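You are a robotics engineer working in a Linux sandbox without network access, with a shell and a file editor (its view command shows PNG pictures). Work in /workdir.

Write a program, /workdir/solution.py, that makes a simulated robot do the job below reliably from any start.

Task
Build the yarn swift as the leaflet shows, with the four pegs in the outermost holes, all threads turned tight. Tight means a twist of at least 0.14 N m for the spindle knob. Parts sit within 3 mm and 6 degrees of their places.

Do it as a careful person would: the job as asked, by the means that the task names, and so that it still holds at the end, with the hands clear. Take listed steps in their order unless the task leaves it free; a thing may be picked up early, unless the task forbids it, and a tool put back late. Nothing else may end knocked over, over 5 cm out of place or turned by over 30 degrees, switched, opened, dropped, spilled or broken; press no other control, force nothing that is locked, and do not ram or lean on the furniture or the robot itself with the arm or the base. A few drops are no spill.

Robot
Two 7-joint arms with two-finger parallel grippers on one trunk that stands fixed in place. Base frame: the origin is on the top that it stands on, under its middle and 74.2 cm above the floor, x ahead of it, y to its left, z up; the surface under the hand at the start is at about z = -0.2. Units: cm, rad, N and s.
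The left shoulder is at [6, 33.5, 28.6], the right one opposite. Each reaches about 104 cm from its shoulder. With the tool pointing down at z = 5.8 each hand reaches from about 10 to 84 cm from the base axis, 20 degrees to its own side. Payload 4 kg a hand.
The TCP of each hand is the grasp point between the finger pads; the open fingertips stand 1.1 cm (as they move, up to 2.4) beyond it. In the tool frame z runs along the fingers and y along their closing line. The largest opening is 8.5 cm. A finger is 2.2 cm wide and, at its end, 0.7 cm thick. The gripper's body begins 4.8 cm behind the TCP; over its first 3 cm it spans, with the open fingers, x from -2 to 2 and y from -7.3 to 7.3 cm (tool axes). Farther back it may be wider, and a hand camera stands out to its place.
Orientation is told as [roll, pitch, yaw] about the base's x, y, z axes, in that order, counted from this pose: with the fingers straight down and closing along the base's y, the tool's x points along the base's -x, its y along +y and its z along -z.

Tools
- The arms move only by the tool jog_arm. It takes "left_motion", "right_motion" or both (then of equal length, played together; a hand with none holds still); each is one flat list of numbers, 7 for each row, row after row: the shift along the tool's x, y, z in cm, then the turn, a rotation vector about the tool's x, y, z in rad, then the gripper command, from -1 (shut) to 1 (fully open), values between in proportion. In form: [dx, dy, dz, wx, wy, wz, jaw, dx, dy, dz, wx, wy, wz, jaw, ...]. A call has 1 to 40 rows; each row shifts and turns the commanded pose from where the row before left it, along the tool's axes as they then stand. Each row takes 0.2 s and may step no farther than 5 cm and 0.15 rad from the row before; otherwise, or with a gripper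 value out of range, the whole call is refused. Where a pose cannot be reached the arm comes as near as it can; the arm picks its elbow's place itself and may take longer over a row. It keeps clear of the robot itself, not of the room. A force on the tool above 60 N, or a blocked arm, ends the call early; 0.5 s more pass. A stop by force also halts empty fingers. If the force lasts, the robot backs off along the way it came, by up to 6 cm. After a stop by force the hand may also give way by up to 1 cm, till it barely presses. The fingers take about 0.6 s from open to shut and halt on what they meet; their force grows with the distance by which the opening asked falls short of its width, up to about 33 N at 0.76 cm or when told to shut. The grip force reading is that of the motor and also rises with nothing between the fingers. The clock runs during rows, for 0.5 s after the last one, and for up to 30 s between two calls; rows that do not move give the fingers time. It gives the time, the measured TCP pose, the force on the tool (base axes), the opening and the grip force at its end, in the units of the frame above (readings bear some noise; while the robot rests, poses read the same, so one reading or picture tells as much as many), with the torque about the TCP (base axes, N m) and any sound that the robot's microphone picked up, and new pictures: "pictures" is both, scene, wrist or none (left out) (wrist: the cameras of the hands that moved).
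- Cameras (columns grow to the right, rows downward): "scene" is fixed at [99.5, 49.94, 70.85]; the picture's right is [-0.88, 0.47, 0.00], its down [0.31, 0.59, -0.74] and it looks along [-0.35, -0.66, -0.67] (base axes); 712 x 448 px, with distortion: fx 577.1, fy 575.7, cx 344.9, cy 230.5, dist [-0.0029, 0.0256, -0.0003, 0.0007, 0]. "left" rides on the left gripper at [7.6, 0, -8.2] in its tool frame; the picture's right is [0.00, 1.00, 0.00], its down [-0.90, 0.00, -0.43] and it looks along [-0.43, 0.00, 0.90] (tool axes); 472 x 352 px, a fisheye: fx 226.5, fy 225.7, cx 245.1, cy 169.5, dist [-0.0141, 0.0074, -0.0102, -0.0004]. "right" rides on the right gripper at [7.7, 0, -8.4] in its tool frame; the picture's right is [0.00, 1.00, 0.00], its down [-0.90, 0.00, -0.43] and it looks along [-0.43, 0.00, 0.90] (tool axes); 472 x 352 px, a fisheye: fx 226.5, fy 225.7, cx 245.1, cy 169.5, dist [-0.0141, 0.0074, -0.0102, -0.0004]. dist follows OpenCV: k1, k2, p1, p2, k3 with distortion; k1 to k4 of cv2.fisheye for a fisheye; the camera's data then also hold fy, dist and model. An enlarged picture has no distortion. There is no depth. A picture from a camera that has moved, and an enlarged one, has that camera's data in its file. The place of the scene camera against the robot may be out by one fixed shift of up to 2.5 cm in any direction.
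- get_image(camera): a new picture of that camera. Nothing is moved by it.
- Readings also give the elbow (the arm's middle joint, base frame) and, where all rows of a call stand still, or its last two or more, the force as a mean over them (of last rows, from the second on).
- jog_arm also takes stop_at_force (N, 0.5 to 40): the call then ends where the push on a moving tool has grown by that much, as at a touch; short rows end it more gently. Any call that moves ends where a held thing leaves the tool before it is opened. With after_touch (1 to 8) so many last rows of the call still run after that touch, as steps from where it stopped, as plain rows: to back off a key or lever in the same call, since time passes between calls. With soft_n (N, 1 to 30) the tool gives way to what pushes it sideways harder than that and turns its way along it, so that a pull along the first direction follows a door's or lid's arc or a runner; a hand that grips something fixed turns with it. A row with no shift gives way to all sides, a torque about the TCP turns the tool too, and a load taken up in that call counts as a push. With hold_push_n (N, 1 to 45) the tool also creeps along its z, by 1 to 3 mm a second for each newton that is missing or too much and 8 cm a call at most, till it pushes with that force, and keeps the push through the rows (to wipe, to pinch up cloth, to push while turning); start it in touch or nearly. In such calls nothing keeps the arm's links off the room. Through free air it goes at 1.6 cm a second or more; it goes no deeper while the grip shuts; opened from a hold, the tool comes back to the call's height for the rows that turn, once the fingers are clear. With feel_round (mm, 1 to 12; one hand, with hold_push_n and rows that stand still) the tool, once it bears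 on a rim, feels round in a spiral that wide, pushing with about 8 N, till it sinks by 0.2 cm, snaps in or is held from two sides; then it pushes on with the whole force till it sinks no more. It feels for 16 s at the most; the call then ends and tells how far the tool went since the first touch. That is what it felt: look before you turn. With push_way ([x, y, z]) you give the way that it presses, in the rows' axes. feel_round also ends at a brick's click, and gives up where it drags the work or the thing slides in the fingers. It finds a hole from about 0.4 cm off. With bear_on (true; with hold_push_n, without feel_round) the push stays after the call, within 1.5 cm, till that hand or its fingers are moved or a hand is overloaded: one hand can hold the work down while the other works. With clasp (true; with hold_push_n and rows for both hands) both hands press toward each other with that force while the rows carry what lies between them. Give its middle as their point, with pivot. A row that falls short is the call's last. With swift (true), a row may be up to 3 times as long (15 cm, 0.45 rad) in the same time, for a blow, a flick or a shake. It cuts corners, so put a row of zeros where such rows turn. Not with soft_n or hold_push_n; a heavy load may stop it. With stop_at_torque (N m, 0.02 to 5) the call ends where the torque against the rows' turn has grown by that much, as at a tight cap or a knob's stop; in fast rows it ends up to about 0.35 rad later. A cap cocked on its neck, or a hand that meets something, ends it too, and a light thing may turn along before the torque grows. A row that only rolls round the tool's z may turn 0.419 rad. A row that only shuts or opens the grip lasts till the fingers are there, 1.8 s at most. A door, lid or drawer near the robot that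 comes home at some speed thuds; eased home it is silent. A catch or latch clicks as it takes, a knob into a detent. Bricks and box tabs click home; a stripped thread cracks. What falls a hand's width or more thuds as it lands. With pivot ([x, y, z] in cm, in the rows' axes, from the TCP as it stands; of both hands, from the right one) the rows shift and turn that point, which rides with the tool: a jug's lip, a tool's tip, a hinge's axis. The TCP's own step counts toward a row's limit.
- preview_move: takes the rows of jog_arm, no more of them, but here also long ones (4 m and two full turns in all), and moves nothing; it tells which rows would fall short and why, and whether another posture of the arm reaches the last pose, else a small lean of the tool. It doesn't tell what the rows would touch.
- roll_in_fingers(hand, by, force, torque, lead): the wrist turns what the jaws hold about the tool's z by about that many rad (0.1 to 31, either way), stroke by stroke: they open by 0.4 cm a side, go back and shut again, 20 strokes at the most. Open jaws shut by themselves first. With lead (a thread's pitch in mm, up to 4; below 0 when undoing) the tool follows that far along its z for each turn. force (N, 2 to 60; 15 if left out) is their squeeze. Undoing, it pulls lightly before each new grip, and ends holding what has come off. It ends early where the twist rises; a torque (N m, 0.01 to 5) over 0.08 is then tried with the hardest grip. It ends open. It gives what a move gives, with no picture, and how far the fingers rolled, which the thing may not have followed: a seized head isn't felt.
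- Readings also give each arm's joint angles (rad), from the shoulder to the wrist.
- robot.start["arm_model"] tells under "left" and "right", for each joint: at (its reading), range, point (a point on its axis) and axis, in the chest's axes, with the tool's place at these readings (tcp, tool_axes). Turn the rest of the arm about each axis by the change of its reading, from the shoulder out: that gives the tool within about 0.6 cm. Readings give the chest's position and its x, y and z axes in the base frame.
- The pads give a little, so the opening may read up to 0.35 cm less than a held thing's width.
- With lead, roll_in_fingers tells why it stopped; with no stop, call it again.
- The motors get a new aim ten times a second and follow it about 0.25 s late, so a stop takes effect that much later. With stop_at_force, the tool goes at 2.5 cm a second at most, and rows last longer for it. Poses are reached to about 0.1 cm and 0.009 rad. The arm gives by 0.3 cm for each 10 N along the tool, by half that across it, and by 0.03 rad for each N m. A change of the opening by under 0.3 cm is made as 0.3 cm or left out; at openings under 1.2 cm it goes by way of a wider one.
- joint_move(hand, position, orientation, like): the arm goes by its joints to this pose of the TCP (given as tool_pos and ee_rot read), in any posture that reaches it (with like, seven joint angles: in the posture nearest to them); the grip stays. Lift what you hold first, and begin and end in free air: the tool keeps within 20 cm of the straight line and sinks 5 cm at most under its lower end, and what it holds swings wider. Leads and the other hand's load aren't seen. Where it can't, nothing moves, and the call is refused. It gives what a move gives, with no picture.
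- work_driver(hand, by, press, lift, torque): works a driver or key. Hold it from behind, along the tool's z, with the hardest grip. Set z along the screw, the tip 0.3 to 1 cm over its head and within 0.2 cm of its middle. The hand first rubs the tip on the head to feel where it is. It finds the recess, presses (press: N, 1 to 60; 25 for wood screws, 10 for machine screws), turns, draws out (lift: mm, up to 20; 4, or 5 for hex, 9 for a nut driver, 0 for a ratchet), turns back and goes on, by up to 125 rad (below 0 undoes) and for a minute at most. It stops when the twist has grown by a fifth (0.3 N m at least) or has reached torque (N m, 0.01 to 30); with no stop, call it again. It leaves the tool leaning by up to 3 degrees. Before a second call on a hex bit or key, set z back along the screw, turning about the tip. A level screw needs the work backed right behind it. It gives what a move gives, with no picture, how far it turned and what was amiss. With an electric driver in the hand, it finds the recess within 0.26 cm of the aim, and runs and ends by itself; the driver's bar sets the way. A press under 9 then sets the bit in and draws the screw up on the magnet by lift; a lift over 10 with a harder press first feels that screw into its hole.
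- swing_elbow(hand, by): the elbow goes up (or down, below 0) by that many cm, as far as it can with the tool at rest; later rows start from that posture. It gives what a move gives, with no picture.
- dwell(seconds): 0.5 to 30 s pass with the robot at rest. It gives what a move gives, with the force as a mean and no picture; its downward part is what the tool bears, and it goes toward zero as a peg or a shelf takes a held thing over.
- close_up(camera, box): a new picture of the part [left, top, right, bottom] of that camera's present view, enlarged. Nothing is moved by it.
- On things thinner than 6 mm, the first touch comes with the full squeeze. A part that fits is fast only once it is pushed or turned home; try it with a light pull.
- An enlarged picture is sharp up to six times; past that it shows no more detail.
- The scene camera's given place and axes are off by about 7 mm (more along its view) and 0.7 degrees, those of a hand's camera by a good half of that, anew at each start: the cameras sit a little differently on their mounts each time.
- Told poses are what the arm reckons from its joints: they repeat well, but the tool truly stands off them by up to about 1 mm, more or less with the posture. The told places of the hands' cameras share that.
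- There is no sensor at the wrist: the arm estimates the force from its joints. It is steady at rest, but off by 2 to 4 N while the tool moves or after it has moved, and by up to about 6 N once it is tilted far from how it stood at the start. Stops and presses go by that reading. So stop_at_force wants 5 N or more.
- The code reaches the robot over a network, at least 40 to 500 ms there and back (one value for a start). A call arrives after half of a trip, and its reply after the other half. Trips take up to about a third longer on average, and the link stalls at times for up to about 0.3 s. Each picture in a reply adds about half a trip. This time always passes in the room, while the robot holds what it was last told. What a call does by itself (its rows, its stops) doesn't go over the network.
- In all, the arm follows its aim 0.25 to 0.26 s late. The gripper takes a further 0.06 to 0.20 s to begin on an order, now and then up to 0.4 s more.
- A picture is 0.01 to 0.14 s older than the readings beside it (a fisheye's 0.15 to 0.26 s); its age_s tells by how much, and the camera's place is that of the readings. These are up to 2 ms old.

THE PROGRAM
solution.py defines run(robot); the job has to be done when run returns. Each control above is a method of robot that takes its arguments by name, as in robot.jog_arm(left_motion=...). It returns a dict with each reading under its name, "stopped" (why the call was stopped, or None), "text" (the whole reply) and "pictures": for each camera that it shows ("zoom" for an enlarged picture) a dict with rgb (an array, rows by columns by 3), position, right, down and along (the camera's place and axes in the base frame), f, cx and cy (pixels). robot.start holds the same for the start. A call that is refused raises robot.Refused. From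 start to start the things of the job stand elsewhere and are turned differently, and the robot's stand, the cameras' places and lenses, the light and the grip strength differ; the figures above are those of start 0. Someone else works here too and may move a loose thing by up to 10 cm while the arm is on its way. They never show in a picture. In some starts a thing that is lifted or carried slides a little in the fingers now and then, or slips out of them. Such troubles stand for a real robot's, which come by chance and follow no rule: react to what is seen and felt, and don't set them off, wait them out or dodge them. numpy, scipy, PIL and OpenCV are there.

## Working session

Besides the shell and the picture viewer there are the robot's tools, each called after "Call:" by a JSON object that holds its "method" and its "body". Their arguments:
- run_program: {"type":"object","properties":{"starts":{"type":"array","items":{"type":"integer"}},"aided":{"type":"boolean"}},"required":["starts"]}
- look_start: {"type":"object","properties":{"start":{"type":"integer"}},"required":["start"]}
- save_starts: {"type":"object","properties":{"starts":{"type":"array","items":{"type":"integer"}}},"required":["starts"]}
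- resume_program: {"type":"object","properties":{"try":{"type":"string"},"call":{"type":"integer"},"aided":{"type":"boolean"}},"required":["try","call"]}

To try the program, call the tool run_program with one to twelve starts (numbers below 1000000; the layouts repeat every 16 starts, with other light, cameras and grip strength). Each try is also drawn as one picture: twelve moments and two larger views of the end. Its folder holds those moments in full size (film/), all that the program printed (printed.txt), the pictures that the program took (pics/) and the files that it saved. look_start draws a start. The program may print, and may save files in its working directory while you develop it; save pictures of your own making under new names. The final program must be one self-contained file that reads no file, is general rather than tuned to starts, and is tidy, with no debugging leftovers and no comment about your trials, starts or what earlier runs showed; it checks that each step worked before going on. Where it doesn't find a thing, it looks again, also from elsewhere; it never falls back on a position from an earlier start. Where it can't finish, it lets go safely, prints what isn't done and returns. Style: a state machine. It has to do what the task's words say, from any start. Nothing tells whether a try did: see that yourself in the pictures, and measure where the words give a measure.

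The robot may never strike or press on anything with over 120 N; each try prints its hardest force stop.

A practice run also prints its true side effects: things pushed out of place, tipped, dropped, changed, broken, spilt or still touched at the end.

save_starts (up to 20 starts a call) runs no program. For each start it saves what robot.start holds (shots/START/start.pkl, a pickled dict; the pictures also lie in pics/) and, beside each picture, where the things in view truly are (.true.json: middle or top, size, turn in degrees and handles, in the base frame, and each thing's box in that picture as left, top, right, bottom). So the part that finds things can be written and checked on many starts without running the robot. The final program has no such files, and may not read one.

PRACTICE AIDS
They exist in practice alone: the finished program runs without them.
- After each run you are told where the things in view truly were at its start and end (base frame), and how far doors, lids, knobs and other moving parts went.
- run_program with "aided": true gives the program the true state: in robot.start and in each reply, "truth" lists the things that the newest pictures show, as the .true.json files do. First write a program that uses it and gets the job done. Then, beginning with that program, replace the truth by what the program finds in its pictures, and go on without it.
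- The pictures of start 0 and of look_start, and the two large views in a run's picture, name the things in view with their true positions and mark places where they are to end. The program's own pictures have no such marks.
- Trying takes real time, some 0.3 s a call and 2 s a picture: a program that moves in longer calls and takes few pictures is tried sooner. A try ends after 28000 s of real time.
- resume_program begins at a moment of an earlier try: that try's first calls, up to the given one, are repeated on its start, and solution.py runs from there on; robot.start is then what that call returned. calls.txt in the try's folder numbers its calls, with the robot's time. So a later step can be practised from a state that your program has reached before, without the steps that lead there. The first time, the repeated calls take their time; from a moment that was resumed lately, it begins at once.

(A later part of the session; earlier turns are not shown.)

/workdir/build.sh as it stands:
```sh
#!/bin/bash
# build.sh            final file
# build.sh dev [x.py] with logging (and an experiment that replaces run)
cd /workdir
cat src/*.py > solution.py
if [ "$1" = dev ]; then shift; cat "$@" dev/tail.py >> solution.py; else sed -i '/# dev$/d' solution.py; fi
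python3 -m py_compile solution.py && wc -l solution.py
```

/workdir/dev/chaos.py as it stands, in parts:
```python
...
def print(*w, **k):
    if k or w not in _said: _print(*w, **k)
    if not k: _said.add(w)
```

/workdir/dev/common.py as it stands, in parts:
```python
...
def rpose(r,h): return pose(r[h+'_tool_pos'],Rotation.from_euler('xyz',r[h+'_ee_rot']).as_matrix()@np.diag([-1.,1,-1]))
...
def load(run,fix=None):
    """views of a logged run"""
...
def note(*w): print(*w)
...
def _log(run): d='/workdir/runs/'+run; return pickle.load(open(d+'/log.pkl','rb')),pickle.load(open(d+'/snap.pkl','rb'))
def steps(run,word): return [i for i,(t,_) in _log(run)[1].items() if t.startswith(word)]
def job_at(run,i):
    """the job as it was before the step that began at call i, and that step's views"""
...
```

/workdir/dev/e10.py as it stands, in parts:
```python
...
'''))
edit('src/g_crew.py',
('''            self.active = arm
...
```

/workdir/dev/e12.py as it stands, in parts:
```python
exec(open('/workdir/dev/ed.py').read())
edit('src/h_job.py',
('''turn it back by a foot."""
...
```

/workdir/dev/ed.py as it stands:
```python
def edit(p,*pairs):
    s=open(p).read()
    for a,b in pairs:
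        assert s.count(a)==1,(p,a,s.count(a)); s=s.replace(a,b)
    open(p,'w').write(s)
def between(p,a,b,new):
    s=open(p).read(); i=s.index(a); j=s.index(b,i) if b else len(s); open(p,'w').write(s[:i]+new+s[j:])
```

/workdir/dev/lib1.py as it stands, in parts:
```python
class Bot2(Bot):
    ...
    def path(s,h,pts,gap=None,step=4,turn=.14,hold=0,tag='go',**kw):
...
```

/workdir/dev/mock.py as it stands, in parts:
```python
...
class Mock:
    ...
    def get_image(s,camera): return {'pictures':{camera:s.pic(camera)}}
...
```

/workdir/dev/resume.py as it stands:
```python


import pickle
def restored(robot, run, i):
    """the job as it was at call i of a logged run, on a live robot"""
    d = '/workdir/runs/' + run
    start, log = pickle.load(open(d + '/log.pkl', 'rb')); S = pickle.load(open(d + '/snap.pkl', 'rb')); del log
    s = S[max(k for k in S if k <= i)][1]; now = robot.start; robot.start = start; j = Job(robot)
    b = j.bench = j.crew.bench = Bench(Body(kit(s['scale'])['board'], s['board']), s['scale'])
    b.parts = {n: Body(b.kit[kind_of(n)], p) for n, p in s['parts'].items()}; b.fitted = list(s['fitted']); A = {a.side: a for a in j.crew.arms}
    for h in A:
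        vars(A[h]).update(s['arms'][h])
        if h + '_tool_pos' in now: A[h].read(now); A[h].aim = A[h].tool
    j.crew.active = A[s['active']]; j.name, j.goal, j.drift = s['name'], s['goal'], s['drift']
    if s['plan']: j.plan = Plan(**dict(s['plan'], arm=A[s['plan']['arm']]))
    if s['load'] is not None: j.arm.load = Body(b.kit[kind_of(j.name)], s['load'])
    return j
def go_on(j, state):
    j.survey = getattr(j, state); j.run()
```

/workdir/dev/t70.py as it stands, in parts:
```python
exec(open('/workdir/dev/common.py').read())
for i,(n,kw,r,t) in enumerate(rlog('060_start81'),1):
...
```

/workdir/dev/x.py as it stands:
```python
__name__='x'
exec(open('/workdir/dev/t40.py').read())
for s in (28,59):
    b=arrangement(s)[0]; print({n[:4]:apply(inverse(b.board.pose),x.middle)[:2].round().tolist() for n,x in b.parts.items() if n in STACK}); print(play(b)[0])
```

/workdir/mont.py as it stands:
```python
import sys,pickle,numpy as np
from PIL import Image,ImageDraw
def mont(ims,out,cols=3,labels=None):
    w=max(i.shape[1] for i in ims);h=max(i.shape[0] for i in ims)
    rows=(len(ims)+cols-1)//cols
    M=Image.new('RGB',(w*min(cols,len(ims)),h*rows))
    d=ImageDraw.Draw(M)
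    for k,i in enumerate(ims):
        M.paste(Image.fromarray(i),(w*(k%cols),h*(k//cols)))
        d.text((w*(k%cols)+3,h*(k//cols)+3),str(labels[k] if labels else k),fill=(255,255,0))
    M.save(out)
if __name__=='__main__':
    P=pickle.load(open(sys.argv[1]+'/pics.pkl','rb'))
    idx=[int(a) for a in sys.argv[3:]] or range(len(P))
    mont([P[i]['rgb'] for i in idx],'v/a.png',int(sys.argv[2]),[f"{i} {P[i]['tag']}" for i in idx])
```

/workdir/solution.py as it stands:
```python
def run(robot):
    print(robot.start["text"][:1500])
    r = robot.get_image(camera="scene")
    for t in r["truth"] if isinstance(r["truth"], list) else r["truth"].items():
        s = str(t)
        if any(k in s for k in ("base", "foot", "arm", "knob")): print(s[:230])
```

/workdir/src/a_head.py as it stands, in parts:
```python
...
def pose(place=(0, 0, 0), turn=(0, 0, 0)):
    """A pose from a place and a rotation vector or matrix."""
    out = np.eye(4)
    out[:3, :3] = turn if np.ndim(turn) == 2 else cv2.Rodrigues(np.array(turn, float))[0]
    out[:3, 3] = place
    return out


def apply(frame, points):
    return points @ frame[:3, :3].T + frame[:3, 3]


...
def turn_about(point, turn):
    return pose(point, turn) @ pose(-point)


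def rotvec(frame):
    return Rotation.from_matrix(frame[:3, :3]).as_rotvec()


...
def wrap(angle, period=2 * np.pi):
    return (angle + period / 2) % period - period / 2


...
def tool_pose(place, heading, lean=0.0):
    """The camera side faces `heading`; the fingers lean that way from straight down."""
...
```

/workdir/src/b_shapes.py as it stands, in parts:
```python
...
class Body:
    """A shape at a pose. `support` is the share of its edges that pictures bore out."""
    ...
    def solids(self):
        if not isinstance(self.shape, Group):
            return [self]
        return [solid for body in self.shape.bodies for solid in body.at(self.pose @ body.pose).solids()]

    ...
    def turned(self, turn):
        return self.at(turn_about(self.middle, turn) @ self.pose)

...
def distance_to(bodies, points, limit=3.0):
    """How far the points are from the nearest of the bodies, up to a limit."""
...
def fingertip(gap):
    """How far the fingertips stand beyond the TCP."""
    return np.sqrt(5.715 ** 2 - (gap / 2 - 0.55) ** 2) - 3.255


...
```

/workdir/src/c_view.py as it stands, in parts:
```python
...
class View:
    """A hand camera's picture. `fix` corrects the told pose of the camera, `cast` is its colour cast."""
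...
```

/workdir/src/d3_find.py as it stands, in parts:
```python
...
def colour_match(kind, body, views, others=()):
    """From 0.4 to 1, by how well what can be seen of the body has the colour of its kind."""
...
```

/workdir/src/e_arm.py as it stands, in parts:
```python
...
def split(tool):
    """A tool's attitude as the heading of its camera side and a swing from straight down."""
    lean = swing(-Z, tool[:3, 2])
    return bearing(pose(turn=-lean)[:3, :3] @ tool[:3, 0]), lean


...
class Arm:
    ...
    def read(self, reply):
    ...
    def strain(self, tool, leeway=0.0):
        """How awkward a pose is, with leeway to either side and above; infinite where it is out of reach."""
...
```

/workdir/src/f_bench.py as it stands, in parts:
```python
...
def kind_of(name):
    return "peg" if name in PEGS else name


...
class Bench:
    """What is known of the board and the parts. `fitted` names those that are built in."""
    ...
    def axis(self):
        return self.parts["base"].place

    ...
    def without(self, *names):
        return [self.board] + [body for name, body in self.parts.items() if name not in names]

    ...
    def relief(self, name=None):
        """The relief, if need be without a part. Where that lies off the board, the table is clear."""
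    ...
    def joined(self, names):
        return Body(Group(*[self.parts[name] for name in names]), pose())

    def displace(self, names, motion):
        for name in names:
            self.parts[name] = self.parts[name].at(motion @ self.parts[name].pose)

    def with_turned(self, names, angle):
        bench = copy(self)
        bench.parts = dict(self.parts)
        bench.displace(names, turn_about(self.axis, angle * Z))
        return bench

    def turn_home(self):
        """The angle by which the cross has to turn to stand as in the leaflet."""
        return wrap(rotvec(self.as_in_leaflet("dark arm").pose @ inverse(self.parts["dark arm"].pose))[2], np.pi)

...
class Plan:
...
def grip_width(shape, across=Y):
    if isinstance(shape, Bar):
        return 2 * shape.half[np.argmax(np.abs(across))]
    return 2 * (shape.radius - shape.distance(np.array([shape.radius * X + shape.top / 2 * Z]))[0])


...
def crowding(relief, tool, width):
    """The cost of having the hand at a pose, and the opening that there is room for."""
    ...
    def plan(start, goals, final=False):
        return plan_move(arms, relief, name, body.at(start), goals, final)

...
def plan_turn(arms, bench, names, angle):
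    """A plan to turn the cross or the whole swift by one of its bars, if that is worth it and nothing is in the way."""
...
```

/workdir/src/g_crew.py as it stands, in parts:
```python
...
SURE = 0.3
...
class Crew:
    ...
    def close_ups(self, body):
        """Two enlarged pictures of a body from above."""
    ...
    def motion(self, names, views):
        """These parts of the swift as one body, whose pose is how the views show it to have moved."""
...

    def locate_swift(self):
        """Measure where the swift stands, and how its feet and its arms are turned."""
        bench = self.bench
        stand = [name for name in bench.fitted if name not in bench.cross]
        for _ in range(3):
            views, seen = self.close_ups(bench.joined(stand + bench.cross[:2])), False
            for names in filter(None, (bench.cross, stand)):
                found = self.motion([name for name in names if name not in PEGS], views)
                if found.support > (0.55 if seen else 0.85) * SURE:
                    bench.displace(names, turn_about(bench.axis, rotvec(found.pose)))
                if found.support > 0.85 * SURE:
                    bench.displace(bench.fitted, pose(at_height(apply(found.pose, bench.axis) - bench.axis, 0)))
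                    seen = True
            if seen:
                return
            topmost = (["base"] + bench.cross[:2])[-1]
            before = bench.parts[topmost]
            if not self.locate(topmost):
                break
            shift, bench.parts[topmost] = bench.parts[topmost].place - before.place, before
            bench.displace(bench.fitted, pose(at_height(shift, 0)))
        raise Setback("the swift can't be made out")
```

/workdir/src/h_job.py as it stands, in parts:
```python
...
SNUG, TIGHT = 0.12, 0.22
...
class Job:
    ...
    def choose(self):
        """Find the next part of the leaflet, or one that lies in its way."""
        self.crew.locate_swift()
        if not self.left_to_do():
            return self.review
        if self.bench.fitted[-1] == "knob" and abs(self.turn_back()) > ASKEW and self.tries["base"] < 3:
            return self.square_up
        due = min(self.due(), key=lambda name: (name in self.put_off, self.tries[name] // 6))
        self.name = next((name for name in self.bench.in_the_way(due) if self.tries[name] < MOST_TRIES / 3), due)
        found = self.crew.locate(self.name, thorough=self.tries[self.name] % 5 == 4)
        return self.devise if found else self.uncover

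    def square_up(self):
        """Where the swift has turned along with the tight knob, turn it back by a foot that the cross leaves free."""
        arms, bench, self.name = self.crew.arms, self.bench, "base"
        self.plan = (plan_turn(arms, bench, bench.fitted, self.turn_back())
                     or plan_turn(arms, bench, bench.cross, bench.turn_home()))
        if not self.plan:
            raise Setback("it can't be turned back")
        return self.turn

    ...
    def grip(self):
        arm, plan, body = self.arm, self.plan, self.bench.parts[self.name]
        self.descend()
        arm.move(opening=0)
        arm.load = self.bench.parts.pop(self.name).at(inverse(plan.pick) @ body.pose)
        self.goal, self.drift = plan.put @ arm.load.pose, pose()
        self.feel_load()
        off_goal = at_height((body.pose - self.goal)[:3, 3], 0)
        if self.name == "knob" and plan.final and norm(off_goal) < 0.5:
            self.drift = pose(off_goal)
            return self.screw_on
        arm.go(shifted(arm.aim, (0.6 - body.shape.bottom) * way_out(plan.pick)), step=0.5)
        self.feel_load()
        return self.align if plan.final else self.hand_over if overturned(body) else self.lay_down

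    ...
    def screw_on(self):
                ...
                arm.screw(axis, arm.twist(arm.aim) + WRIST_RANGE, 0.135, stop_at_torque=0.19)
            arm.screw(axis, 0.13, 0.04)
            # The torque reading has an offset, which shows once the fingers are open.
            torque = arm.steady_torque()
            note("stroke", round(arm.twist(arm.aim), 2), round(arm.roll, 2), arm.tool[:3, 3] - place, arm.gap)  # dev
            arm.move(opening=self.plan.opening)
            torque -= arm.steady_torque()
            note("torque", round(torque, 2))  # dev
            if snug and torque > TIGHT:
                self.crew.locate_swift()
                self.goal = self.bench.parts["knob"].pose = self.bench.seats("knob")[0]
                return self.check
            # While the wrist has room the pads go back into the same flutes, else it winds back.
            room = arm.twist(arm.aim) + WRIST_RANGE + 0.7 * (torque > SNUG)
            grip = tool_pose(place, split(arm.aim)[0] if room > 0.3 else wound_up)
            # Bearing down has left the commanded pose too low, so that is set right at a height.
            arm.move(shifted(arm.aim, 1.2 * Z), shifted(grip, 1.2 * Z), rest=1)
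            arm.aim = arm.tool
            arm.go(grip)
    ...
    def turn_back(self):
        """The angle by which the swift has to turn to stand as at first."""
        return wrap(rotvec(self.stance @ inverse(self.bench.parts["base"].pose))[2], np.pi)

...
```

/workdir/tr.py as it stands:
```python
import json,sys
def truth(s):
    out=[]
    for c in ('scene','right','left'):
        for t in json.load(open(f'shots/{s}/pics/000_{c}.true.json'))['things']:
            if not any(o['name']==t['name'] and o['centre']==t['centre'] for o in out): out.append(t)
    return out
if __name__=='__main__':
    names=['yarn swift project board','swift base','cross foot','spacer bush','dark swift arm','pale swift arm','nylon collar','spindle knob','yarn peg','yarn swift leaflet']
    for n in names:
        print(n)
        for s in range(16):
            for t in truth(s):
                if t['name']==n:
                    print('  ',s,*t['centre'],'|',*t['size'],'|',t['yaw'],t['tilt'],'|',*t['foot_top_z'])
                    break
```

```bash
cd /workdir && cat > /tmp/e1.py <<'EOF'
import sys; sys.path.insert(0,'dev')
from ed import *
edit('src/g_crew.py', ('''    def locate_swift(self):
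''', '''    def trace_turn(self):
        """See how far the whole swift has turned. Only the arms' colours tell a quarter turn from none."""
        bench = self.bench
        views = self.close_ups(bench.joined(bench.fitted))
        found = self.motion(ARMS, views)

        def credit(motion):
            arms = {name: bench.parts[name].at(motion @ bench.parts[name].pose) for name in ARMS}
            return sum(colour_match(name, arm, views) for name, arm in arms.items())

        if found.support > 0.85 * SURE:
            further = found.pose @ turn_about(bench.axis, -np.pi / 2 * Z)
            note("trace", round(credit(found.pose), 2), round(credit(further), 2))  # dev
            bench.displace(bench.fitted, turn_about(bench.axis, rotvec(max(found.pose, further, key=credit))))
        self.locate_swift()

    def locate_swift(self):
'''))
edit('src/h_job.py', ('''            if snug and torque > TIGHT:
                self.crew.locate_swift()
''', '''            if snug and torque > TIGHT:
                self.crew.trace_turn()
'''), ('''plan_turn(arms, bench, bench.fitted, self.turn_back())''', '''plan_turn(arms, bench, bench.fitted, np.clip(self.turn_back(), -0.8, 0.8))'''),
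('''self.tries["base"] < 3:''', '''self.tries["base"] < 4:'''))
EOF
python3 /tmp/e1.py && cat dev/tail.py && sed -n 1,60p dev/common.py && ls runs/059_start509 runs/060_start81 && tail -25 runs/060_start81/solution.py | head -5; grep -n "def run" -A14 runs/060_start81/solution.py | sed -n 16,70p
```

```text
# ---- dev only
import pickle as _pk, time as _tm, traceback as _tb
np.set_printoptions(precision=3, suppress=True, linewidth=200)
class _Logged:
    def __init__(s, robot):
        s._r = robot; s.start = robot.start; s.Refused = robot.Refused; s.log = []; s.tag=''
    def __getstate__(s): return {}
    def __setstate__(s, d): pass
    def __getattr__(s, name):
        if name.startswith('_'): raise AttributeError(name)
        f = getattr(s._r, name)
        def call(**kw):
            r = f(**kw); s.log.append((name, kw, r, s.tag)); return r
        return call
def snapshot(j):
    b=j.bench; p=j.plan
    return b and dict(name=j.name,board=b.board.pose,scale=b.scale,parts={n:x.pose.copy() for n,x in b.parts.items()},fitted=list(b.fitted),active=j.crew.active.side,
        arms={a.side:{k:getattr(a,k) for k in('fix','aim','tool','gap','opening','roll','joints')} for a in j.crew.arms},
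        plan=p and dict(vars(p),arm=p.arm.side),load=j.arm.load and j.arm.load.pose,goal=j.goal,drift=j.drift)
_S = {}
_run = run
def run(robot):
    L = _Logged(robot); t = _tm.time()
    try: _run(L)
    finally:
        _pk.dump(_S, open('snap.pkl', 'wb'))
        _pk.dump((L.start, L.log), open('log.pkl', 'wb'))
        print('real', round(_tm.time() - t), 'cpu', round(_tm.process_time()), 'calls', len(L.log), 'from', round(t) % 10000)
import glob,pickle,sys,time,json
import numpy as np
sys.path.insert(0,'/workdir')
np.set_printoptions(precision=3,suppress=True,linewidth=170)
for f in sorted(glob.glob('/workdir/src/*.py')):
    exec(compile(open(f).read(),f,'exec'),globals())
from mont import mont
from tr import truth
from PIL import Image
def rpose(r,h): return pose(r[h+'_tool_pos'],Rotation.from_euler('xyz',r[h+'_ee_rot']).as_matrix()@np.diag([-1.,1,-1]))
def u8(x): return np.clip(x,0,255).astype(np.uint8)
def things(t): return t['things'] if isinstance(t,dict) else t
def load(run,fix=None):
    """views of a logged run"""
    start,log=pickle.load(open(glob.glob(f'/workdir/runs/{run}')[0]+'/log.pkl','rb'))
    out=[];last=start;tr=start.get('truth')
    for i,(name,kw,r,tag) in enumerate([('start',{},start,'start')]+log):
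        if 'left_tool_pos' in r: last=r
        tr=r.get('truth',tr)
        for k,p in r.get('pictures',{}).items():
            h=kw['camera'] if k=='zoom' else k
            if h=='scene': continue
            v=View(p,fix[h] if fix else np.eye(4),rpose(last,h),last[h+'_finger_gap']); v.side=h; v.tag=tag; v.truth=tr and things(tr); v.call=i
            out.append(v)
    return out
def tboard(T):
    b=[t for t in T if 'project' in t['name']][0]; z=[t for t in T if t['name']=='swift base'][0]['foot_top_z'][0]
    return pose(at_height(b['centre'],z),Z*np.radians(b['yaw'])),b['size'][0]/82
def draw(v,bodies,others=(),k=1,crop=None):
    im=cv2.resize(u8(v.rgb),None,fx=k,fy=k,interpolation=cv2.INTER_CUBIC); allp=[]
    for b in bodies:
        p,_=edges_in_sight(b,v,[o for o in list(others)+list(bodies) if o is not b])
        for q in v.project(p)[0]:
            q=((q+.5)*k-.5).round().astype(int); allp.append(q); im[max(q[1]-1,0):q[1]+1,max(q[0]-1,0):q[0]+1]=(0,255,0)
    if crop and allp:
        c=np.clip(np.mean(allp,0).astype(int),crop//2,np.array(im.shape[1::-1])-crop//2); im=im[c[1]-crop//2:c[1]+crop//2,c[0]-crop//2:c[0]+crop//2]
    return im
NAMES={'swift base':'base','cross foot':'cross foot','spacer bush':'bush','dark swift arm':'dark arm','pale swift arm':'pale arm','nylon collar':'collar','spindle knob':'knob','yarn peg':'peg'}
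def tbody(t,K):
    sh=K[NAMES[t['name']]]; return Body(sh,pose(np.array(t['centre'])-sh.middle*(4.6 if 'base' in t['name'] else 1),Z*np.radians(t['yaw'])))
def calibrated(run,st):
    V=load(run); B,s=tboard(truth(st)); K=kit(s); fix={}
    for h in('left','right'): fix[h],z=calibrate([v for v in V if v.side==h and v.tag=='survey'],Body(K['board'],B))
    return load(run,fix),B,s
def note(*w): print(*w)
def surveyed(run):
    fix,B,s=pickle.load(open('/workdir/dev/cal.pkl','rb'))[run]
    return load(run,fix),B,s
def mosaic(V,frame,hx,hy,step=.1):
    pts=grid(frame,hx,hy,step); acc=0;w=1e-9
    for v in V:
        im,ok=v.from_above(pts); k=(ok*v.merit(pts)**6)[...,None]; acc=acc+k*im; w=w+k
    return u8(acc/w)[::-1]
def ran(run):
    fix,B,s=pickle.load(open(glob.glob(f'/workdir/runs/{run}')[0]+'/cal.pkl','rb'))
    return load(run,fix),B,s
def calls(run,a=0,b=None):
    start,log=pickle.load(open(glob.glob(f'/workdir/runs/{run}')[0]+'/log.pkl','rb'))
    for i,(n,kw,r,tag) in list(enumerate(log,1))[a:b]:
        if 'time_s' not in r or n in('close_up','get_image'): continue
runs/059_start509:
calls.txt
film
film.png
log.pkl
notes.txt
pics
printed.txt
snap.pkl
solution.py

runs/060_start81:
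calls.txt
film
film.png
log.pkl
notes.txt
pics
printed.txt
snap.pkl
solution.py
class _Logged:
    def __init__(s, robot):
        s._r = robot; s.start = robot.start; s.Refused = robot.Refused; s.log = []; s.tag=''
    def __getstate__(s): return {}
    def __setstate__(s, d): pass
--
2130:def run(robot):
2131-    Job(robot).run()
2132-
2133-
2134-import pickle
2135-def restored(robot, run, i):
2136-    """the job as it was at call i of a logged run, on a live robot"""
2137-    d = '/workdir/runs/' + run
2138-    start, log = pickle.load(open(d + '/log.pkl', 'rb')); S = pickle.load(open(d + '/snap.pkl', 'rb')); del log
2139-    s = S[max(k for k in S if k <= i)][1]; now = robot.start; robot.start = start; j = Job(robot)
2140-    b = j.bench = j.crew.bench = Bench(Body(kit(s['scale'])['board'], s['board']), s['scale'])
2141-    b.parts = {n: Body(b.kit[kind_of(n)], p) for n, p in s['parts'].items()}; b.fitted = list(s['fitted']); A = {a.side: a for a in j.crew.arms}
2142-    for h in A:
2143-        vars(A[h]).update(s['arms'][h])
2144-        if h + '_tool_pos' in now: A[h].read(now); A[h].aim = A[h].tool
--
2152:def run(robot):
2153-    j = restored(robot, '036_start81', 340); j.stance = j.bench.board.pose
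2154-    j.devise = j.finish
2155-    go_on(j, 'check')
2156-    # once more, from a larger turn to either side
2157-    for a in (-0.5, 0):
2158-        j.stance = pose(turn=a * Z) @ j.bench.board.pose; j.tries.clear(); go_on(j, 'choose')
2159-
2160-
2161-# ---- dev only
2162-import pickle as _pk, time as _tm, traceback as _tb
2163-np.set_printoptions(precision=3, suppress=True, linewidth=200)
2164-class _Logged:
2165-    def __init__(s, robot):
2166-        s._r = robot; s.start = robot.start; s.Refused = robot.Refused; s.log = []; s.tag=''
--
2182:def run(robot):
2183-    L = _Logged(robot); t = _tm.time()
2184-    try: _run(L)
2185-    finally:
2186-        _pk.dump(_S, open('snap.pkl', 'wb'))
2187-        _pk.dump((L.start, L.log), open('log.pkl', 'wb'))
2188-        print('real', round(_tm.time() - t), 'cpu', round(_tm.process_time()), 'calls', len(L.log), 'from', round(t) % 10000)
```

```bash
cd /workdir && sed -n 60,140p dev/common.py | cut -c1-260; ls runs/*/log.pkl | wc -l; ls runs/*/log.pkl | tail -70 | cut -d/ -f2 | tr '\n' ' '; nproc; df -h . | tail -1
```

```text
        if 'time_s' not in r or n in('close_up','get_image'): continue
        h=kw.get('hand') or ('left' if 'left_motion' in kw else 'right' if 'right_motion' in kw else h)
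        print(i,n[:4],h[0],len(kw.get(h+'_motion',[]))//7,r['time_s'],r[h+'_tool_pos'],r[h+'_finger_gap'],r[h+'_force'],np.round(r[h+'_joint angles'],1),(r['stopped'] or '')[:50],tag if isinstance(tag,str) else '')
def rlog(run): return pickle.load(open(glob.glob(f'/workdir/runs/{run}')[0]+'/log.pkl','rb'))[1]
def tdict(r): return {NAMES[t['name']]:t for t in things(r.get('truth') or []) if t['name'] in NAMES}
sys.path.insert(0,'/workdir/dev')
from snap import Replay
@lru_cache(1)
def _log(run): d='/workdir/runs/'+run; return pickle.load(open(d+'/log.pkl','rb')),pickle.load(open(d+'/snap.pkl','rb'))
def steps(run,word): return [i for i,(t,_) in _log(run)[1].items() if t.startswith(word)]
def job_at(run,i):
    """the job as it was before the step that began at call i, and that step's views"""
    (start,log),S=_log(run); tag,s=S[i]; j=Job(Replay(start,log,i)); b=j.bench=j.crew.bench=Bench(Body(kit(s['scale'])['board'],s['board']),s['scale'])
    b.parts={n:Body(b.kit[kind_of(n)],p) for n,p in s['parts'].items()}; b.fitted=list(s['fitted']); A={a.side:a for a in j.crew.arms}
    for h in A: vars(A[h]).update(s['arms'][h])
    j.crew.active=A[s['active']]; j.name,j.goal,j.drift=s['name'],s['goal'],s.get('drift',pose())
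    if s['plan']: j.plan=Plan(**dict(s['plan'],arm=A[s['plan']['arm']]))
    if s['load'] is not None: j.arm.load=Body(b.kit[kind_of(j.name)],s['load']); b.parts.pop(j.name,None)
    V=[]; end=min([k for k in S if k>i]+[len(log)]); last=start
    for k,(n,kw,r,_) in enumerate(log[:end]):
        if 'left_tool_pos' in r: last=r
        if k>=i and n in('close_up','get_image'):
            h=kw['camera']; v=View(list(r['pictures'].values())[0],A[h].fix,rpose(last,h),last[h+'_finger_gap'],A[h].load,A[h].cast); v.truth=things(r.get('truth') or []); v.side=h; V.append(v)
    return j,V
def sheet(ims,cols,size=None,f='/workdir/v/a.png'):
    ims=[cv2.resize(i,(size,size),interpolation=cv2.INTER_AREA) for i in ims] if size else list(ims); ims+=[ims[0]*0]*(-len(ims)%cols)
    Image.fromarray(np.vstack([np.hstack(ims[i:i+cols]) for i in range(0,len(ims),cols)])).save(f)
def changes(run,a=0,b=None,tol=.5):
    last={}
    for i,(n,kw,r,tag) in list(enumerate(rlog(run),1))[:b]:
        out=[]
        for t in things(r.get('truth') or []):
            k=t['name']; 
            if 'peg' in k: continue
            v=np.r_[t['centre'],t['yaw']/10,t['tilt']/10] if 'yaw' in t else np.array(t['centre'])
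            if k not in last or norm(v-last[k])>tol:
                if k in last: out.append(f"{k} {t['centre']} y{t.get('yaw')} t{t.get('tilt')}")
                last[k]=v
        if out and i>=a: print(i,tag,r.get('time_s'),*out)
def marked(x,v,oth,half=330,k=2):
    im=cv2.resize(u8(v.rgb),None,fx=k,fy=k,interpolation=cv2.INTER_CUBIC); e=edge_evidence(x,v,oth,.15)
    if e is None: return im[:2*half,:2*half]
    p,ac,pc,off,st=e; m=(st*np.exp(-.5*off**2/(.017**2+(.6/pc[:,None])**2))).max(1); P=(v.project(p)[0]+.5)*k-.5
    for q,w in zip(P,m): cv2.circle(im,tuple(q.round().astype(int)),2,(int(255*(1-w)),int(255*w),255*int(w<.3)),-1)
    c=np.clip(P.mean(0).astype(int),half,np.array(im.shape[1::-1])-half); return im[c[1]-half:c[1]+half,c[0]-half:c[0]+half]
123
025_start12 026_start48 026_start49 026_start51 026_start55 026_start56 026_start57 026_start60 026_start61 027_start57 028_start57 029_start57 030_start57 031_start60 032_start51 033_start48 034_start55 035_start62 035_start63 035_start64 035_start65 035_start66 035_start67 035_start68 035_start69 035_start70 035_start71 035_start72 035_start74 036_start105 036_start75 036_start76 036_start77 036_start80 036_start81 036_start87 036_start88 036_start90 036_start93 043_start200 043_start203 043_start204 043_start206 043_start900004 045_start203 046_start203 047_start206 048_start66 048_start67 048_start69 048_start75 051_start336 053_start402 054_start321 054_start402 054_start407 054_start408 054_start409 054_start410 055_start409 055_start410 055_start411 055_start418 055_start420 055_start421 056_start421 057_start421 059_start509 059_start514 060_start81 2
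/dev/vda        252G   22G   60G  27% /
```

```bash
cd /workdir && cat > /tmp/t1.py <<'EOF'
import sys; sys.path.insert(0,'/workdir/dev')
exec(open('/workdir/dev/common.py').read())
import os
runs=[r.split('/')[-2] for r in sorted(glob.glob('/workdir/runs/*/log.pkl')) if r.split('/')[-2]>='035'][int(sys.argv[1])::2]
rng=np.random.default_rng(int(sys.argv[1]))
for run in runs:
    try:
        ii=steps(run,'screw_on')
        if not ii: continue
        j,V=job_at(run,ii[-1])
        if len(V)<2: continue
        nxt=min(k for k in _log(run)[1] if k>ii[-1]); after=_log(run)[1][nxt][1]['parts']
        b=j.bench; b.parts['knob']=j.arm.load.at(j.goal); j.arm.load=None
        for v in V: v.load=None
        j2,V=j,[]
        (start,log),S=_log(run); last=start; A={a.side:a for a in j.crew.arms}
        for k,(n,kw,r,_) in enumerate(log[:nxt]):
            if 'left_tool_pos' in r: last=r
            if k>=ii[-1] and n=='close_up':
                h=kw['camera']; V.append(View(r['pictures']['zoom'],A[h].fix,rpose(last,h),last[h+'_finger_gap'],None,A[h].cast))
        j.crew.close_ups=lambda body:V[:2]
        a=rng.choice([0,rng.uniform(0.6,0.9),rng.uniform(0,2.3)])
        b.displace(b.fitted,turn_about(b.axis,a*Z))
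        notes=[]; note=lambda *w: notes.append(w)
        j.crew.trace_turn()
        err=[np.degrees(wrap(rotvec(b.parts[n].pose@inverse(after[n]))[2],np.pi)) for n in('base','dark arm')]
        print(run,round(np.degrees(a)),np.round(err,1),notes[0][-1],[n[1:] for n in notes if n[0]=='trace'],flush=True)
    except Exception as e: print(run,'ERR',repr(e)[:100])
EOF
export OMP_NUM_THREADS=1 OPENBLAS_NUM_THREADS=1; (python3 /tmp/t1.py 0 > /tmp/o0 & python3 /tmp/t1.py 1 > /tmp/o1; wait); cat /tmp/o0 /tmp/o1 | sed 's/np.float64//g'
```

```text
035_start62 0 [-0. -0.] 0.55 [((2.0), (1.01))]
035_start64 0 [0. 0.] 0.66 [((2.0), (0.89))]
035_start66 80 [ 0. -0.] 0.44 [((1.06), (2.0))]
035_start68 123 [ 0. -0.] 0.63 [((1.02), (2.0))]
035_start70 48 [1. 0.] 0.56 [((2.0), (0.98))]
035_start72 96 [-0.  0.] 0.42 [((0.95), (2.0))]
036_start105 0 [-0. -0.] 0.59 [((2.0), (0.9))]
036_start76 40 [-0. -0.] 0.42 [((2.0), (0.98))]
036_start80 0 [0. 0.] 0.57 [((2.0), (0.94))]
036_start87 81 [ 0. -0.] 0.43 [((1.09), (2.0))]
036_start90 131 [-0. -0.] 0.59 [((2.0), (1.16))]
043_start200 86 [-0.  0.] 0.29 [((0.92), (2.0))]
043_start204 51 [ 0. -0.] 0.6 [((0.97), (2.0))]
043_start900004 0 [ 0. -0.] 0.66 [((2.0), (1.14))]
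048_start66 64 [-0.  0.] 0.47 [((0.97), (2.0))]
048_start69 47 [0. 0.] 0.35 [((1.13), (2.0))]
054_start321 42 [-0.  0.] 0.41 [((2.0), (0.89))]
054_start407 40 [ 0. -0.] 0.44 [((2.0), (1.1))]
054_start409 30 [-1.4 -9.4] 0.46 [((2.0), (0.93))]
055_start409 36 [-0. -0.] 0.44 [((2.0), (0.9))]
055_start411 32 [-0. -0.] 0.57 [((2.0), (0.89))]
055_start420 44 [-0.  0.] 0.58 [((2.0), (0.92))]
059_start509 59 [-0.  0.] 0.6 [((0.9), (2.0))]
035_start63 0 [ 0. -0.] 0.57 [((2.0), (1.06))]
035_start65 0 [0. 0.] 0.65 [((2.0), (0.94))]
035_start67 0 [-0.  0.] 0.6 [((2.0), (0.93))]
035_start69 44 [-0. -0.] 0.51 [((0.91), (2.0))]
035_start71 71 [-1.2 -0.1] 0.54 [((0.93), (2.0))]
035_start74 0 [-0.  0.] 0.53 [((2.0), (1.11))]
036_start75 42 [-0. -0.] 0.47 [((1.13), (2.0))]
036_start77 38 [-0.  0.] 0.48 [((2.0), (0.91))]
036_start81 47 [ 1.4 -0. ] 0.53 [((1.27), (1.93))]
036_start88 51 [0. 0.] 0.5 [((0.89), (2.0))]
036_start93 71 [-0.1  0. ] 0.48 [((0.99), (2.0))]
043_start203 0 [ 0. -0.] 0.56 [((2.0), (1.01))]
043_start206 43 [-0. -0.] 0.6 [((2.0), (0.92))]
047_start206 48 [-0.  0.] 0.63 [((0.93), (2.0))]
048_start67 5 [-0.  0.] 0.6 [((2.0), (0.94))]
048_start75 42 [-0. -0.] 0.49 [((2.0), (0.98))]
053_start402 0 [-0.  0.] 0.47 [((2.0), (0.92))]
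054_start402 39 [ 0. -0.] 0.47 [((2.0), (0.9))]
054_start408 67 [-0. -0.] 0.67 [((0.93), (2.0))]
054_start410 108 [0.1 0. ] 0.63 [((0.99), (2.0))]
055_start410 104 [-0. -0.] 0.58 [((1.04), (2.0))]
055_start418 0 [-0.  0.] 0.54 [((2.0), (0.98))]
055_start421 113 [-0. -0.] 0.59 [((0.97), (2.0))]
059_start514 62 [-0.  0.] 0.56 [((0.97), (2.0))]
```

```bash
cd /workdir && grep -n "^torque 0.4$" -A14 runs/054_start409/notes.txt | cut -c1-140; cat > /tmp/x1.py <<'EOF'
def run(robot):
    j = restored(robot, '036_start81', 340); home = j.stance = j.bench.board.pose
    j.devise = j.finish
    go_on(j, 'check')
    before = dict(j.bench.parts)
    j.stance = pose(turn=-1.35 * Z) @ home; j.tries.clear(); go_on(j, 'choose')
    def show():
        for t in robot.get_image(camera='scene')['truth']:
            if t['name'] in ('swift base', 'dark swift arm'): print(t['name'], t['centre'], t['yaw'])
        print(dict(j.tries))
    show()
    j.bench.parts = before; j.stance = home; j.tries.clear()
    j.crew.trace_turn(); print('turn back', np.degrees(j.turn_back()))
    go_on(j, 'choose'); show()
EOF
./build.sh dev dev/resume.py /tmp/x1.py
```

```text
241:torque 0.4
242-swift dark arm [38.943  4.095  0.459] -9.3 0.17
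243-swift base [38.71   3.988  0.459] -10.5 0.36
244-== 409 check knob
245-host [ 0.01  -0.274 -0.23 ] [-0.    -0.    -0.048] 0.16
246-SETBACK its seat isn't where it was
247-== 413 recover knob
248-== 413 choose knob
249-swift dark arm [38.806  4.038  0.459] -9.6 0.18
250-swift base [38.684  3.98   0.459] -0.1 0.36
251-bore -1 1.01
252-bore -1 1.01
253-bore -1 1.0
254-bore 1 1.0
255-inspect knob [38.71   3.988  9.342] 0.0 -> [38.916  4.037  9.733] 0.01 0.47
2210 solution.py
```

Call:
{"method": "resume_program", "body": {"try": "036_start81", "call": 339, "aided": true}}

```text
start 81: the program ran to its end; ended at 1097 s after 95 calls; force stops 0; side effects: none; picture: runs/064_start81/film.png
truly, at the start (base frame, cm): cross foot middle [69.9, -28.3, 1.2], turned 78.0 degrees; spacer bush middle [56.2, -13.5, 1.5], turned -63.0 degrees; dark swift arm middle [50.8, -20.2, 1.2], turned 86.0 degrees; pale swift arm middle [43.7, -19.7, 1.2], turned 86.0 degrees; nylon collar middle [56.9, -6.3, 0.7], turned -49.0 degrees; yarn peg middle [68.7, 32.6, 5.9], turned 86.0 degrees; yarn peg middle [62.1, 33.0, 5.9], turned 86.0 degrees; yarn peg middle [55.5, 33.5, 5.9], turned 86.0 degrees; yarn peg middle [49.0, 34.0, 5.9], turned 86.0 degrees; spindle knob middle [72.1, -11.0, 1.0], turned 67.0 degrees; duster middle [42.7, 55.3, 0.8], its own corners [[48.3, 52.9, 0.5], [48.3, 61.1, -0.7], [34.2, 49.4, -0.7], [38.9, 41.8, -0.5]], 32% lying open; yarn swift leaflet middle [23.3, -4.4, 12.8], turned 90.0 degrees; yarn swift project board middle [56.4, -1.7, 0.7], turned 86.0 degrees
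truly, at the end (base frame, cm): cross foot middle [57.9, 12.4, 1.2], turned -6.0 degrees; spacer bush middle [57.9, 12.4, 3.4], turned -1.0 degrees; dark swift arm middle [57.8, 12.5, 5.7], turned 129.0 degrees; pale swift arm middle [57.8, 12.5, 5.7], turned 39.0 degrees; nylon collar middle [57.8, 12.4, 7.1], turned -37.0 degrees; yarn peg middle [68.7, 32.5, 5.9], turned 86.0 degrees; yarn peg middle [62.2, 33.0, 5.9], turned 86.0 degrees; yarn peg middle [55.6, 33.5, 5.9], turned 86.0 degrees; yarn peg middle [49.0, 33.9, 5.9], turned 86.0 degrees; spindle knob middle [57.9, 12.4, 8.8], turned 92.0 degrees; duster middle [42.7, 55.3, 0.8], its own corners [[48.3, 52.9, 0.5], [48.3, 61.1, -0.7], [34.2, 49.4, -0.7], [38.9, 41.8, -0.5]], 32% lying open; purple band t-shirt middle [33.7, -59.8, 3.6], its own corners (two of the hem, then the upper outer ends) [[46.7, -60.7, -0.3], [32.7, -62.2, -0.6], [44.8, -48.3, -0.6], [41.1, -66.7, -0.6]], the middle of its top edge [21.1, -56.0, -0.2], 13% lying open
The swift is built.
base: it can't be turned back
base: it can't be turned back
base: it can't be turned back
The swift is built.
dark swift arm [57.9, 12.4, 5.7] 87.0
{'base': 4}
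turn back 45.738412085195236
The swift is built.
dark swift arm [57.8, 12.5, 5.7] 129.0
{'base': 1}
real 343 cpu 56 calls 95 from 3352
```

```bash
cd /workdir && cut -c1-120 runs/064_start81/notes.txt | head -60; cat > /tmp/t2.py <<'EOF'
import sys; sys.path.insert(0,'/workdir/dev')
exec(open('/workdir/dev/common.py').read())
S=pickle.load(open('/workdir/runs/064_start81/snap.pkl','rb'))
j,_=job_at('036_start81',steps('036_start81','check knob')[0])
for i,(tag,s) in S.items():
    if not tag.startswith('square_up'): continue
    b=j.bench; b.parts={n:Body(b.kit[kind_of(n)],p) for n,p in s['parts'].items()}; b.fitted=list(s['fitted'])
    skin=b.joined(b.fitted).skin; loose=b.without(*b.fitted); off=skin[skin[:,2]>b.axis[2]+.7]
    print(i,b.axis,np.round([distance_to(loose,apply(turn_about(b.axis,a*Z),off)).min() for a in np.linspace(0,-.6,13)],2),[bool(plan_turn(j.crew.arms,b,b.fitted,a)) for a in(-.55,-.2,.2,.8)])
EOF
python3 /tmp/t2.py
```

```text
== 0 check knob
host [-0.059 -0.199  0.041] [-0.    -0.     0.003] 0.5
check [-0.009 -0.025 -0.093] 0.92 0.51
== 4 choose knob
swift dark arm [57.666 12.437  0.251] -0.0 0.53
swift base [57.737 12.554  0.203] 0.1 0.42
== 8 square_up knob
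== 8 turn base
elbow right 6.4 [ 35.2  -28.19  58.5 ] [ 33.358 -23.262  59.056] [-0.063 -0.    -0.001]
== 16 choose base
swift dark arm [57.674 12.333  0.295] -4.0 0.59
swift base [57.679 12.181  0.239] -0.4 0.47
inspect peg 1 [48.974 33.92   5.902] 0.0 -> [48.987 33.949  5.87 ] 0.0 0.52
== 28 finish peg 1
== 29 choose peg 1
swift dark arm [57.667 12.431  0.251] 0.3 0.56
swift base [57.687 12.3    0.235] 0.2 0.41
== 33 square_up peg 1
== 33 turn base
== 40 choose base
swift dark arm [57.957 12.331  0.274] 3.5 0.61
swift base [57.859 12.218  0.157] 0.1 0.46
== 45 square_up base
SETBACK it can't be turned back
== 45 recover base
== 45 choose base
swift dark arm [57.976 12.331  0.295] 0.0 0.61
swift base [57.866 12.212  0.206] -0.0 0.45
== 49 square_up base
SETBACK it can't be turned back
== 49 recover base
== 49 choose base
swift dark arm [57.969 12.325  0.279] -0.0 0.61
swift base [57.863 12.208  0.168] 0.0 0.45
== 53 square_up base
SETBACK it can't be turned back
== 53 recover base
== 53 choose base
swift dark arm [57.982 12.326  0.276] 0.0 0.6
swift base [57.881 12.212  0.16 ] 0.0 0.44
inspect peg 1 [48.987 33.949  5.87 ] 0.0 -> [48.995 33.956  5.872] 0.0 0.36
== 62 finish peg 1
swift dark arm [57.926 12.422  0.241] -41.8 0.55
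trace 1.86 1.31
swift dark arm [57.902 12.431  0.236] 0.0 0.52
swift base [57.937 12.444  0.132] -3.6 0.44
== 72 choose peg 1
swift dark arm [57.917 12.418  0.234] 0.0 0.55
swift base [57.892 12.381  0.083] 0.1 0.43
== 76 square_up peg 1
== 76 turn base
== 83 choose base
swift dark arm [57.891 12.45   0.276] -3.7 0.61
swift base [57.911 12.556  0.24 ] -0.3 0.46
inspect peg 1 [48.987 33.949  5.87 ] 0.0 -> [49.005 33.955  5.836] 0.0 0.39
== 93 finish peg 1
```

```bash
cd /workdir && sed -i "s/if not tag.startswith('square_up'): continue/if i not in (28,45,49,76): continue/" /tmp/t2.py && python3 /tmp/t2.py
```

```text
28 [57.679 12.181  0.258] [0.94 0.94 0.94 0.94 0.94 0.94 0.94 0.94 0.94 0.94 0.94 0.94 0.94] [True, True, True, False]
45 [57.859 12.218  0.258] [0.94 0.94 0.94 0.94 0.94 0.94 0.94 0.94 0.94 0.94 0.94 0.94 0.94] [False, True, True, True]
49 [57.866 12.212  0.258] [0.94 0.94 0.94 0.94 0.94 0.94 0.94 0.94 0.94 0.94 0.94 0.94 0.94] [False, True, True, True]
76 [57.892 12.381  0.258] [0.94 0.94 0.94 0.94 0.94 0.94 0.94 0.94 0.94 0.94 0.94 0.94 0.94] [False, True, True, True]
```

```bash
cd /workdir && cat >> /tmp/t2.py <<'EOF'
    if i in(28,45):
        names=b.fitted; angle=.8 if i==28 else -.55; T=turn_about(b.axis,angle*Z)
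        print('feasible',[round(a,1) for a in np.arange(-1.6,1.61,.2) if plan_turn(j.crew.arms,b,names,a)])
        for name in names[:2]:
            bar,before,after=b.parts[name].solids()[0],b.relief(name),b.with_turned(names,angle).relief(name); width=grip_width(bar.shape)
            for offset,heading,lean in product((10.5,-10.5),(0,np.pi),(.55,-.55,.8,-.8)):
                pick=bar.pose@tool_pose(bar.shape.middle+offset*X,heading,lean); pick=pick@pose((.5-.9*abs(lean)-fingertip(width))*Z)
                c=crowding(before,pick,width)[0],crowding(after,T@pick,width)[0]
                if min(c)<np.inf: print(name,offset,round(heading),lean,c,[np.round([a.strain(t@pick,1) for t in(pose(),T)],1) for a in j.crew.arms])
EOF
python3 /tmp/t2.py | sed 's/np.float64//g'
```

```text
28 [57.679 12.181  0.258] [0.94 0.94 0.94 0.94 0.94 0.94 0.94 0.94 0.94 0.94 0.94 0.94 0.94] [True, True, True, False]
feasible [(-1.0), (-0.8), (-0.6), (-0.4), (-0.2), (0.2), (0.4), (0.6)]
base 10.5 3 0.55 (inf, 0.0) [array([0.3, 0.1]), array([inf, inf])]
base -10.5 0 0.55 (0.0, 0.0) [array([3.1, inf]), array([0.1, inf])]
base -10.5 0 0.8 (0.0, 0.0) [array([inf, inf]), array([0.2, inf])]
base -10.5 3 -0.55 (0.0, 0.0) [array([2.6, inf]), array([0.4, inf])]
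base -10.5 3 -0.8 (0.0, 0.0) [array([inf, inf]), array([0.3, inf])]
cross foot 10.5 0 -0.55 (0.0, 0.0) [array([inf, inf]), array([inf, inf])]
cross foot 10.5 0 -0.8 (0.0, inf) [array([inf, inf]), array([inf, inf])]
cross foot 10.5 3 0.55 (0.0, 0.0) [array([inf, inf]), array([inf, inf])]
cross foot 10.5 3 0.8 (0.0, inf) [array([inf, inf]), array([inf, inf])]
cross foot -10.5 0 0.55 (inf, 0.0) [array([0. , 0.3]), array([0.1, 0.7])]
cross foot -10.5 3 -0.55 (inf, 0.0) [array([inf, 0.2]), array([0.4, inf])]
45 [57.859 12.218  0.258] [0.94 0.94 0.94 0.94 0.94 0.94 0.94 0.94 0.94 0.94 0.94 0.94 0.94] [False, True, True, True]
feasible [(-1.6), (-1.4), (-0.2), (0.2), (0.4), (0.6), (0.8), (1.0), (1.2), (1.4), (1.6)]
base 10.5 0 -0.55 (0.0, 0.0) [array([inf, inf]), array([inf, inf])]
base 10.5 0 -0.8 (inf, 0.0) [array([inf, inf]), array([inf, inf])]
base 10.5 3 0.55 (0.0, 0.0) [array([inf, inf]), array([inf, inf])]
base 10.5 3 0.8 (inf, 0.0) [array([inf, inf]), array([inf, inf])]
base -10.5 0 0.55 (0.0, inf) [array([0.3, 0.1]), array([0.7, 0.1])]
cross foot 10.5 0 -0.55 (0.0, 0.0) [array([inf, inf]), array([inf, 0.3])]
cross foot 10.5 0 -0.8 (0.0, 0.0) [array([inf, inf]), array([inf, 0.3])]
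cross foot 10.5 3 0.55 (0.0, 0.0) [array([inf, inf]), array([inf, 0.2])]
cross foot 10.5 3 0.8 (0.0, 0.0) [array([inf, inf]), array([inf, 0.2])]
cross foot -10.5 0 0.55 (0.0, inf) [array([0.1, 0.2]), array([inf, inf])]
cross foot -10.5 3 -0.55 (0.0, inf) [array([0.5, 0.2]), array([inf, inf])]
49 [57.866 12.212  0.258] [0.94 0.94 0.94 0.94 0.94 0.94 0.94 0.94 0.94 0.94 0.94 0.94 0.94] [False, True, True, True]
76 [57.892 12.381  0.258] [0.94 0.94 0.94 0.94 0.94 0.94 0.94 0.94 0.94 0.94 0.94 0.94 0.94] [False, True, True, True]
```

```bash
cd /workdir && cat > /tmp/mk.py <<'EOF'
import sys; sys.path.insert(0,'/workdir/dev')
exec(open('/workdir/dev/common.py').read())
out={}
for r in sorted(glob.glob('/workdir/runs/*/snap.pkl')):
    run=r.split('/')[-2]
    if run<'035' or run>'060': continue
    S=pickle.load(open(r,'rb')); k=[i for i,(t,s) in S.items() if t=='check knob']
    if k: out[int(run.split('start')[1])%16]=S[k[0]][1]
print(sorted(out)); pickle.dump(out,open('/tmp/knobbed.pkl','wb'))
EOF
python3 /tmp/mk.py; cat > /tmp/t3.py <<'EOF'
import sys; sys.path.insert(0,'/workdir/dev')
exec(open('/workdir/dev/common.py').read())
note=lambda *w:None
j,_=job_at('036_start81',steps('036_start81','check knob')[0])
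for lay,s in sorted(pickle.load(open('/tmp/knobbed.pkl','rb')).items())[int(sys.argv[1])::2]:
    res=[]
    for deg in (10,25,45,60,75,88,110,140):
        b=j.bench=j.crew.bench=Bench(Body(kit(s['scale'])['board'],s['board']),s['scale'])
        b.parts={n:Body(b.kit[kind_of(n)],p) for n,p in s['parts'].items()}; b.fitted=list(s['fitted'])+['knob']
        j.stance=b.board.pose; b.displace(b.fitted,turn_about(b.axis,(j.turn_back()-np.radians(deg))*Z)); b.displace(b.cross,turn_about(b.axis,b.turn_home()*Z))
        n=0
        while abs(j.turn_back())>ASKEW and n<4:
            n+=1
            try: j.square_up()
            except Setback: break
            b.displace(j.plan.turning,turn_about(b.axis,rotvec(j.plan.put@inverse(j.plan.pick))))
        res.append(f"{n}:{round(np.degrees(j.turn_back()))}")
    print(lay,b.axis,*res,flush=True)
EOF
export OMP_NUM_THREADS=1 OPENBLAS_NUM_THREADS=1; time (python3 /tmp/t3.py 0 > /tmp/o0 & python3 /tmp/t3.py 1 > /tmp/o1; wait); cat /tmp/o0 /tmp/o1
```

```text
[0, 1, 2, 3, 4, 5, 6, 7, 8, 9, 10, 11, 12, 13, 14, 15]
0 [56.964  2.727  0.671] 1:0 1:0 1:0 2:0 1:75 1:88 1:-70 1:-40
2 [59.609 19.115  0.114] 1:0 1:0 1:0 1:60 1:75 1:88 1:-70 1:-40
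4 [55.177 20.945  0.551] 1:0 1:0 1:0 2:0 1:75 1:88 1:-70 1:-40
6 [58.782 13.711  0.203] 1:0 1:0 1:0 2:0 1:75 1:88 1:-70 1:-40
8 [60.303 15.627 -0.061] 1:0 1:0 1:0 1:60 1:75 1:88 1:-70 1:-40
10 [59.575 11.744  0.188] 1:0 1:0 1:0 2:0 1:75 1:88 1:-70 1:-40
12 [55.964 24.379  0.412] 1:0 1:0 1:0 1:60 1:75 1:88 1:-70 1:-40
14 [58.104  2.099  0.687] 1:0 1:0 1:0 1:60 1:75 1:88 1:-70 1:0
1 [57.508 12.516  0.164] 1:0 1:0 1:0 1:60 1:75 1:88 1:-70 1:-40
3 [60.548 21.964 -0.027] 1:0 1:0 1:0 1:60 1:75 1:88 1:-70 1:-40
5 [59.01  23.922  0.529] 1:0 1:0 1:0 2:0 1:75 1:88 1:-70 1:-40
7 [55.934  6.452  0.659] 1:0 1:0 1:0 1:60 1:75 1:88 1:-70 1:-40
9 [39.071  3.581  0.828] 1:0 1:0 1:0 2:0 2:0 2:0 2:0 1:0
11 [55.192 10.704  0.101] 1:0 1:0 1:0 2:0 1:75 1:88 1:-70 1:-40
13 [58.013 15.805  0.547] 1:0 1:0 1:0 1:60 1:75 1:88 1:-70 1:-40
15 [54.916 20.988  0.412] 1:0 1:0 1:0 2:0 1:75 1:88 1:-70 1:-40
real	0m9.894s
user	0m16.668s
sys	0m2.508s
```

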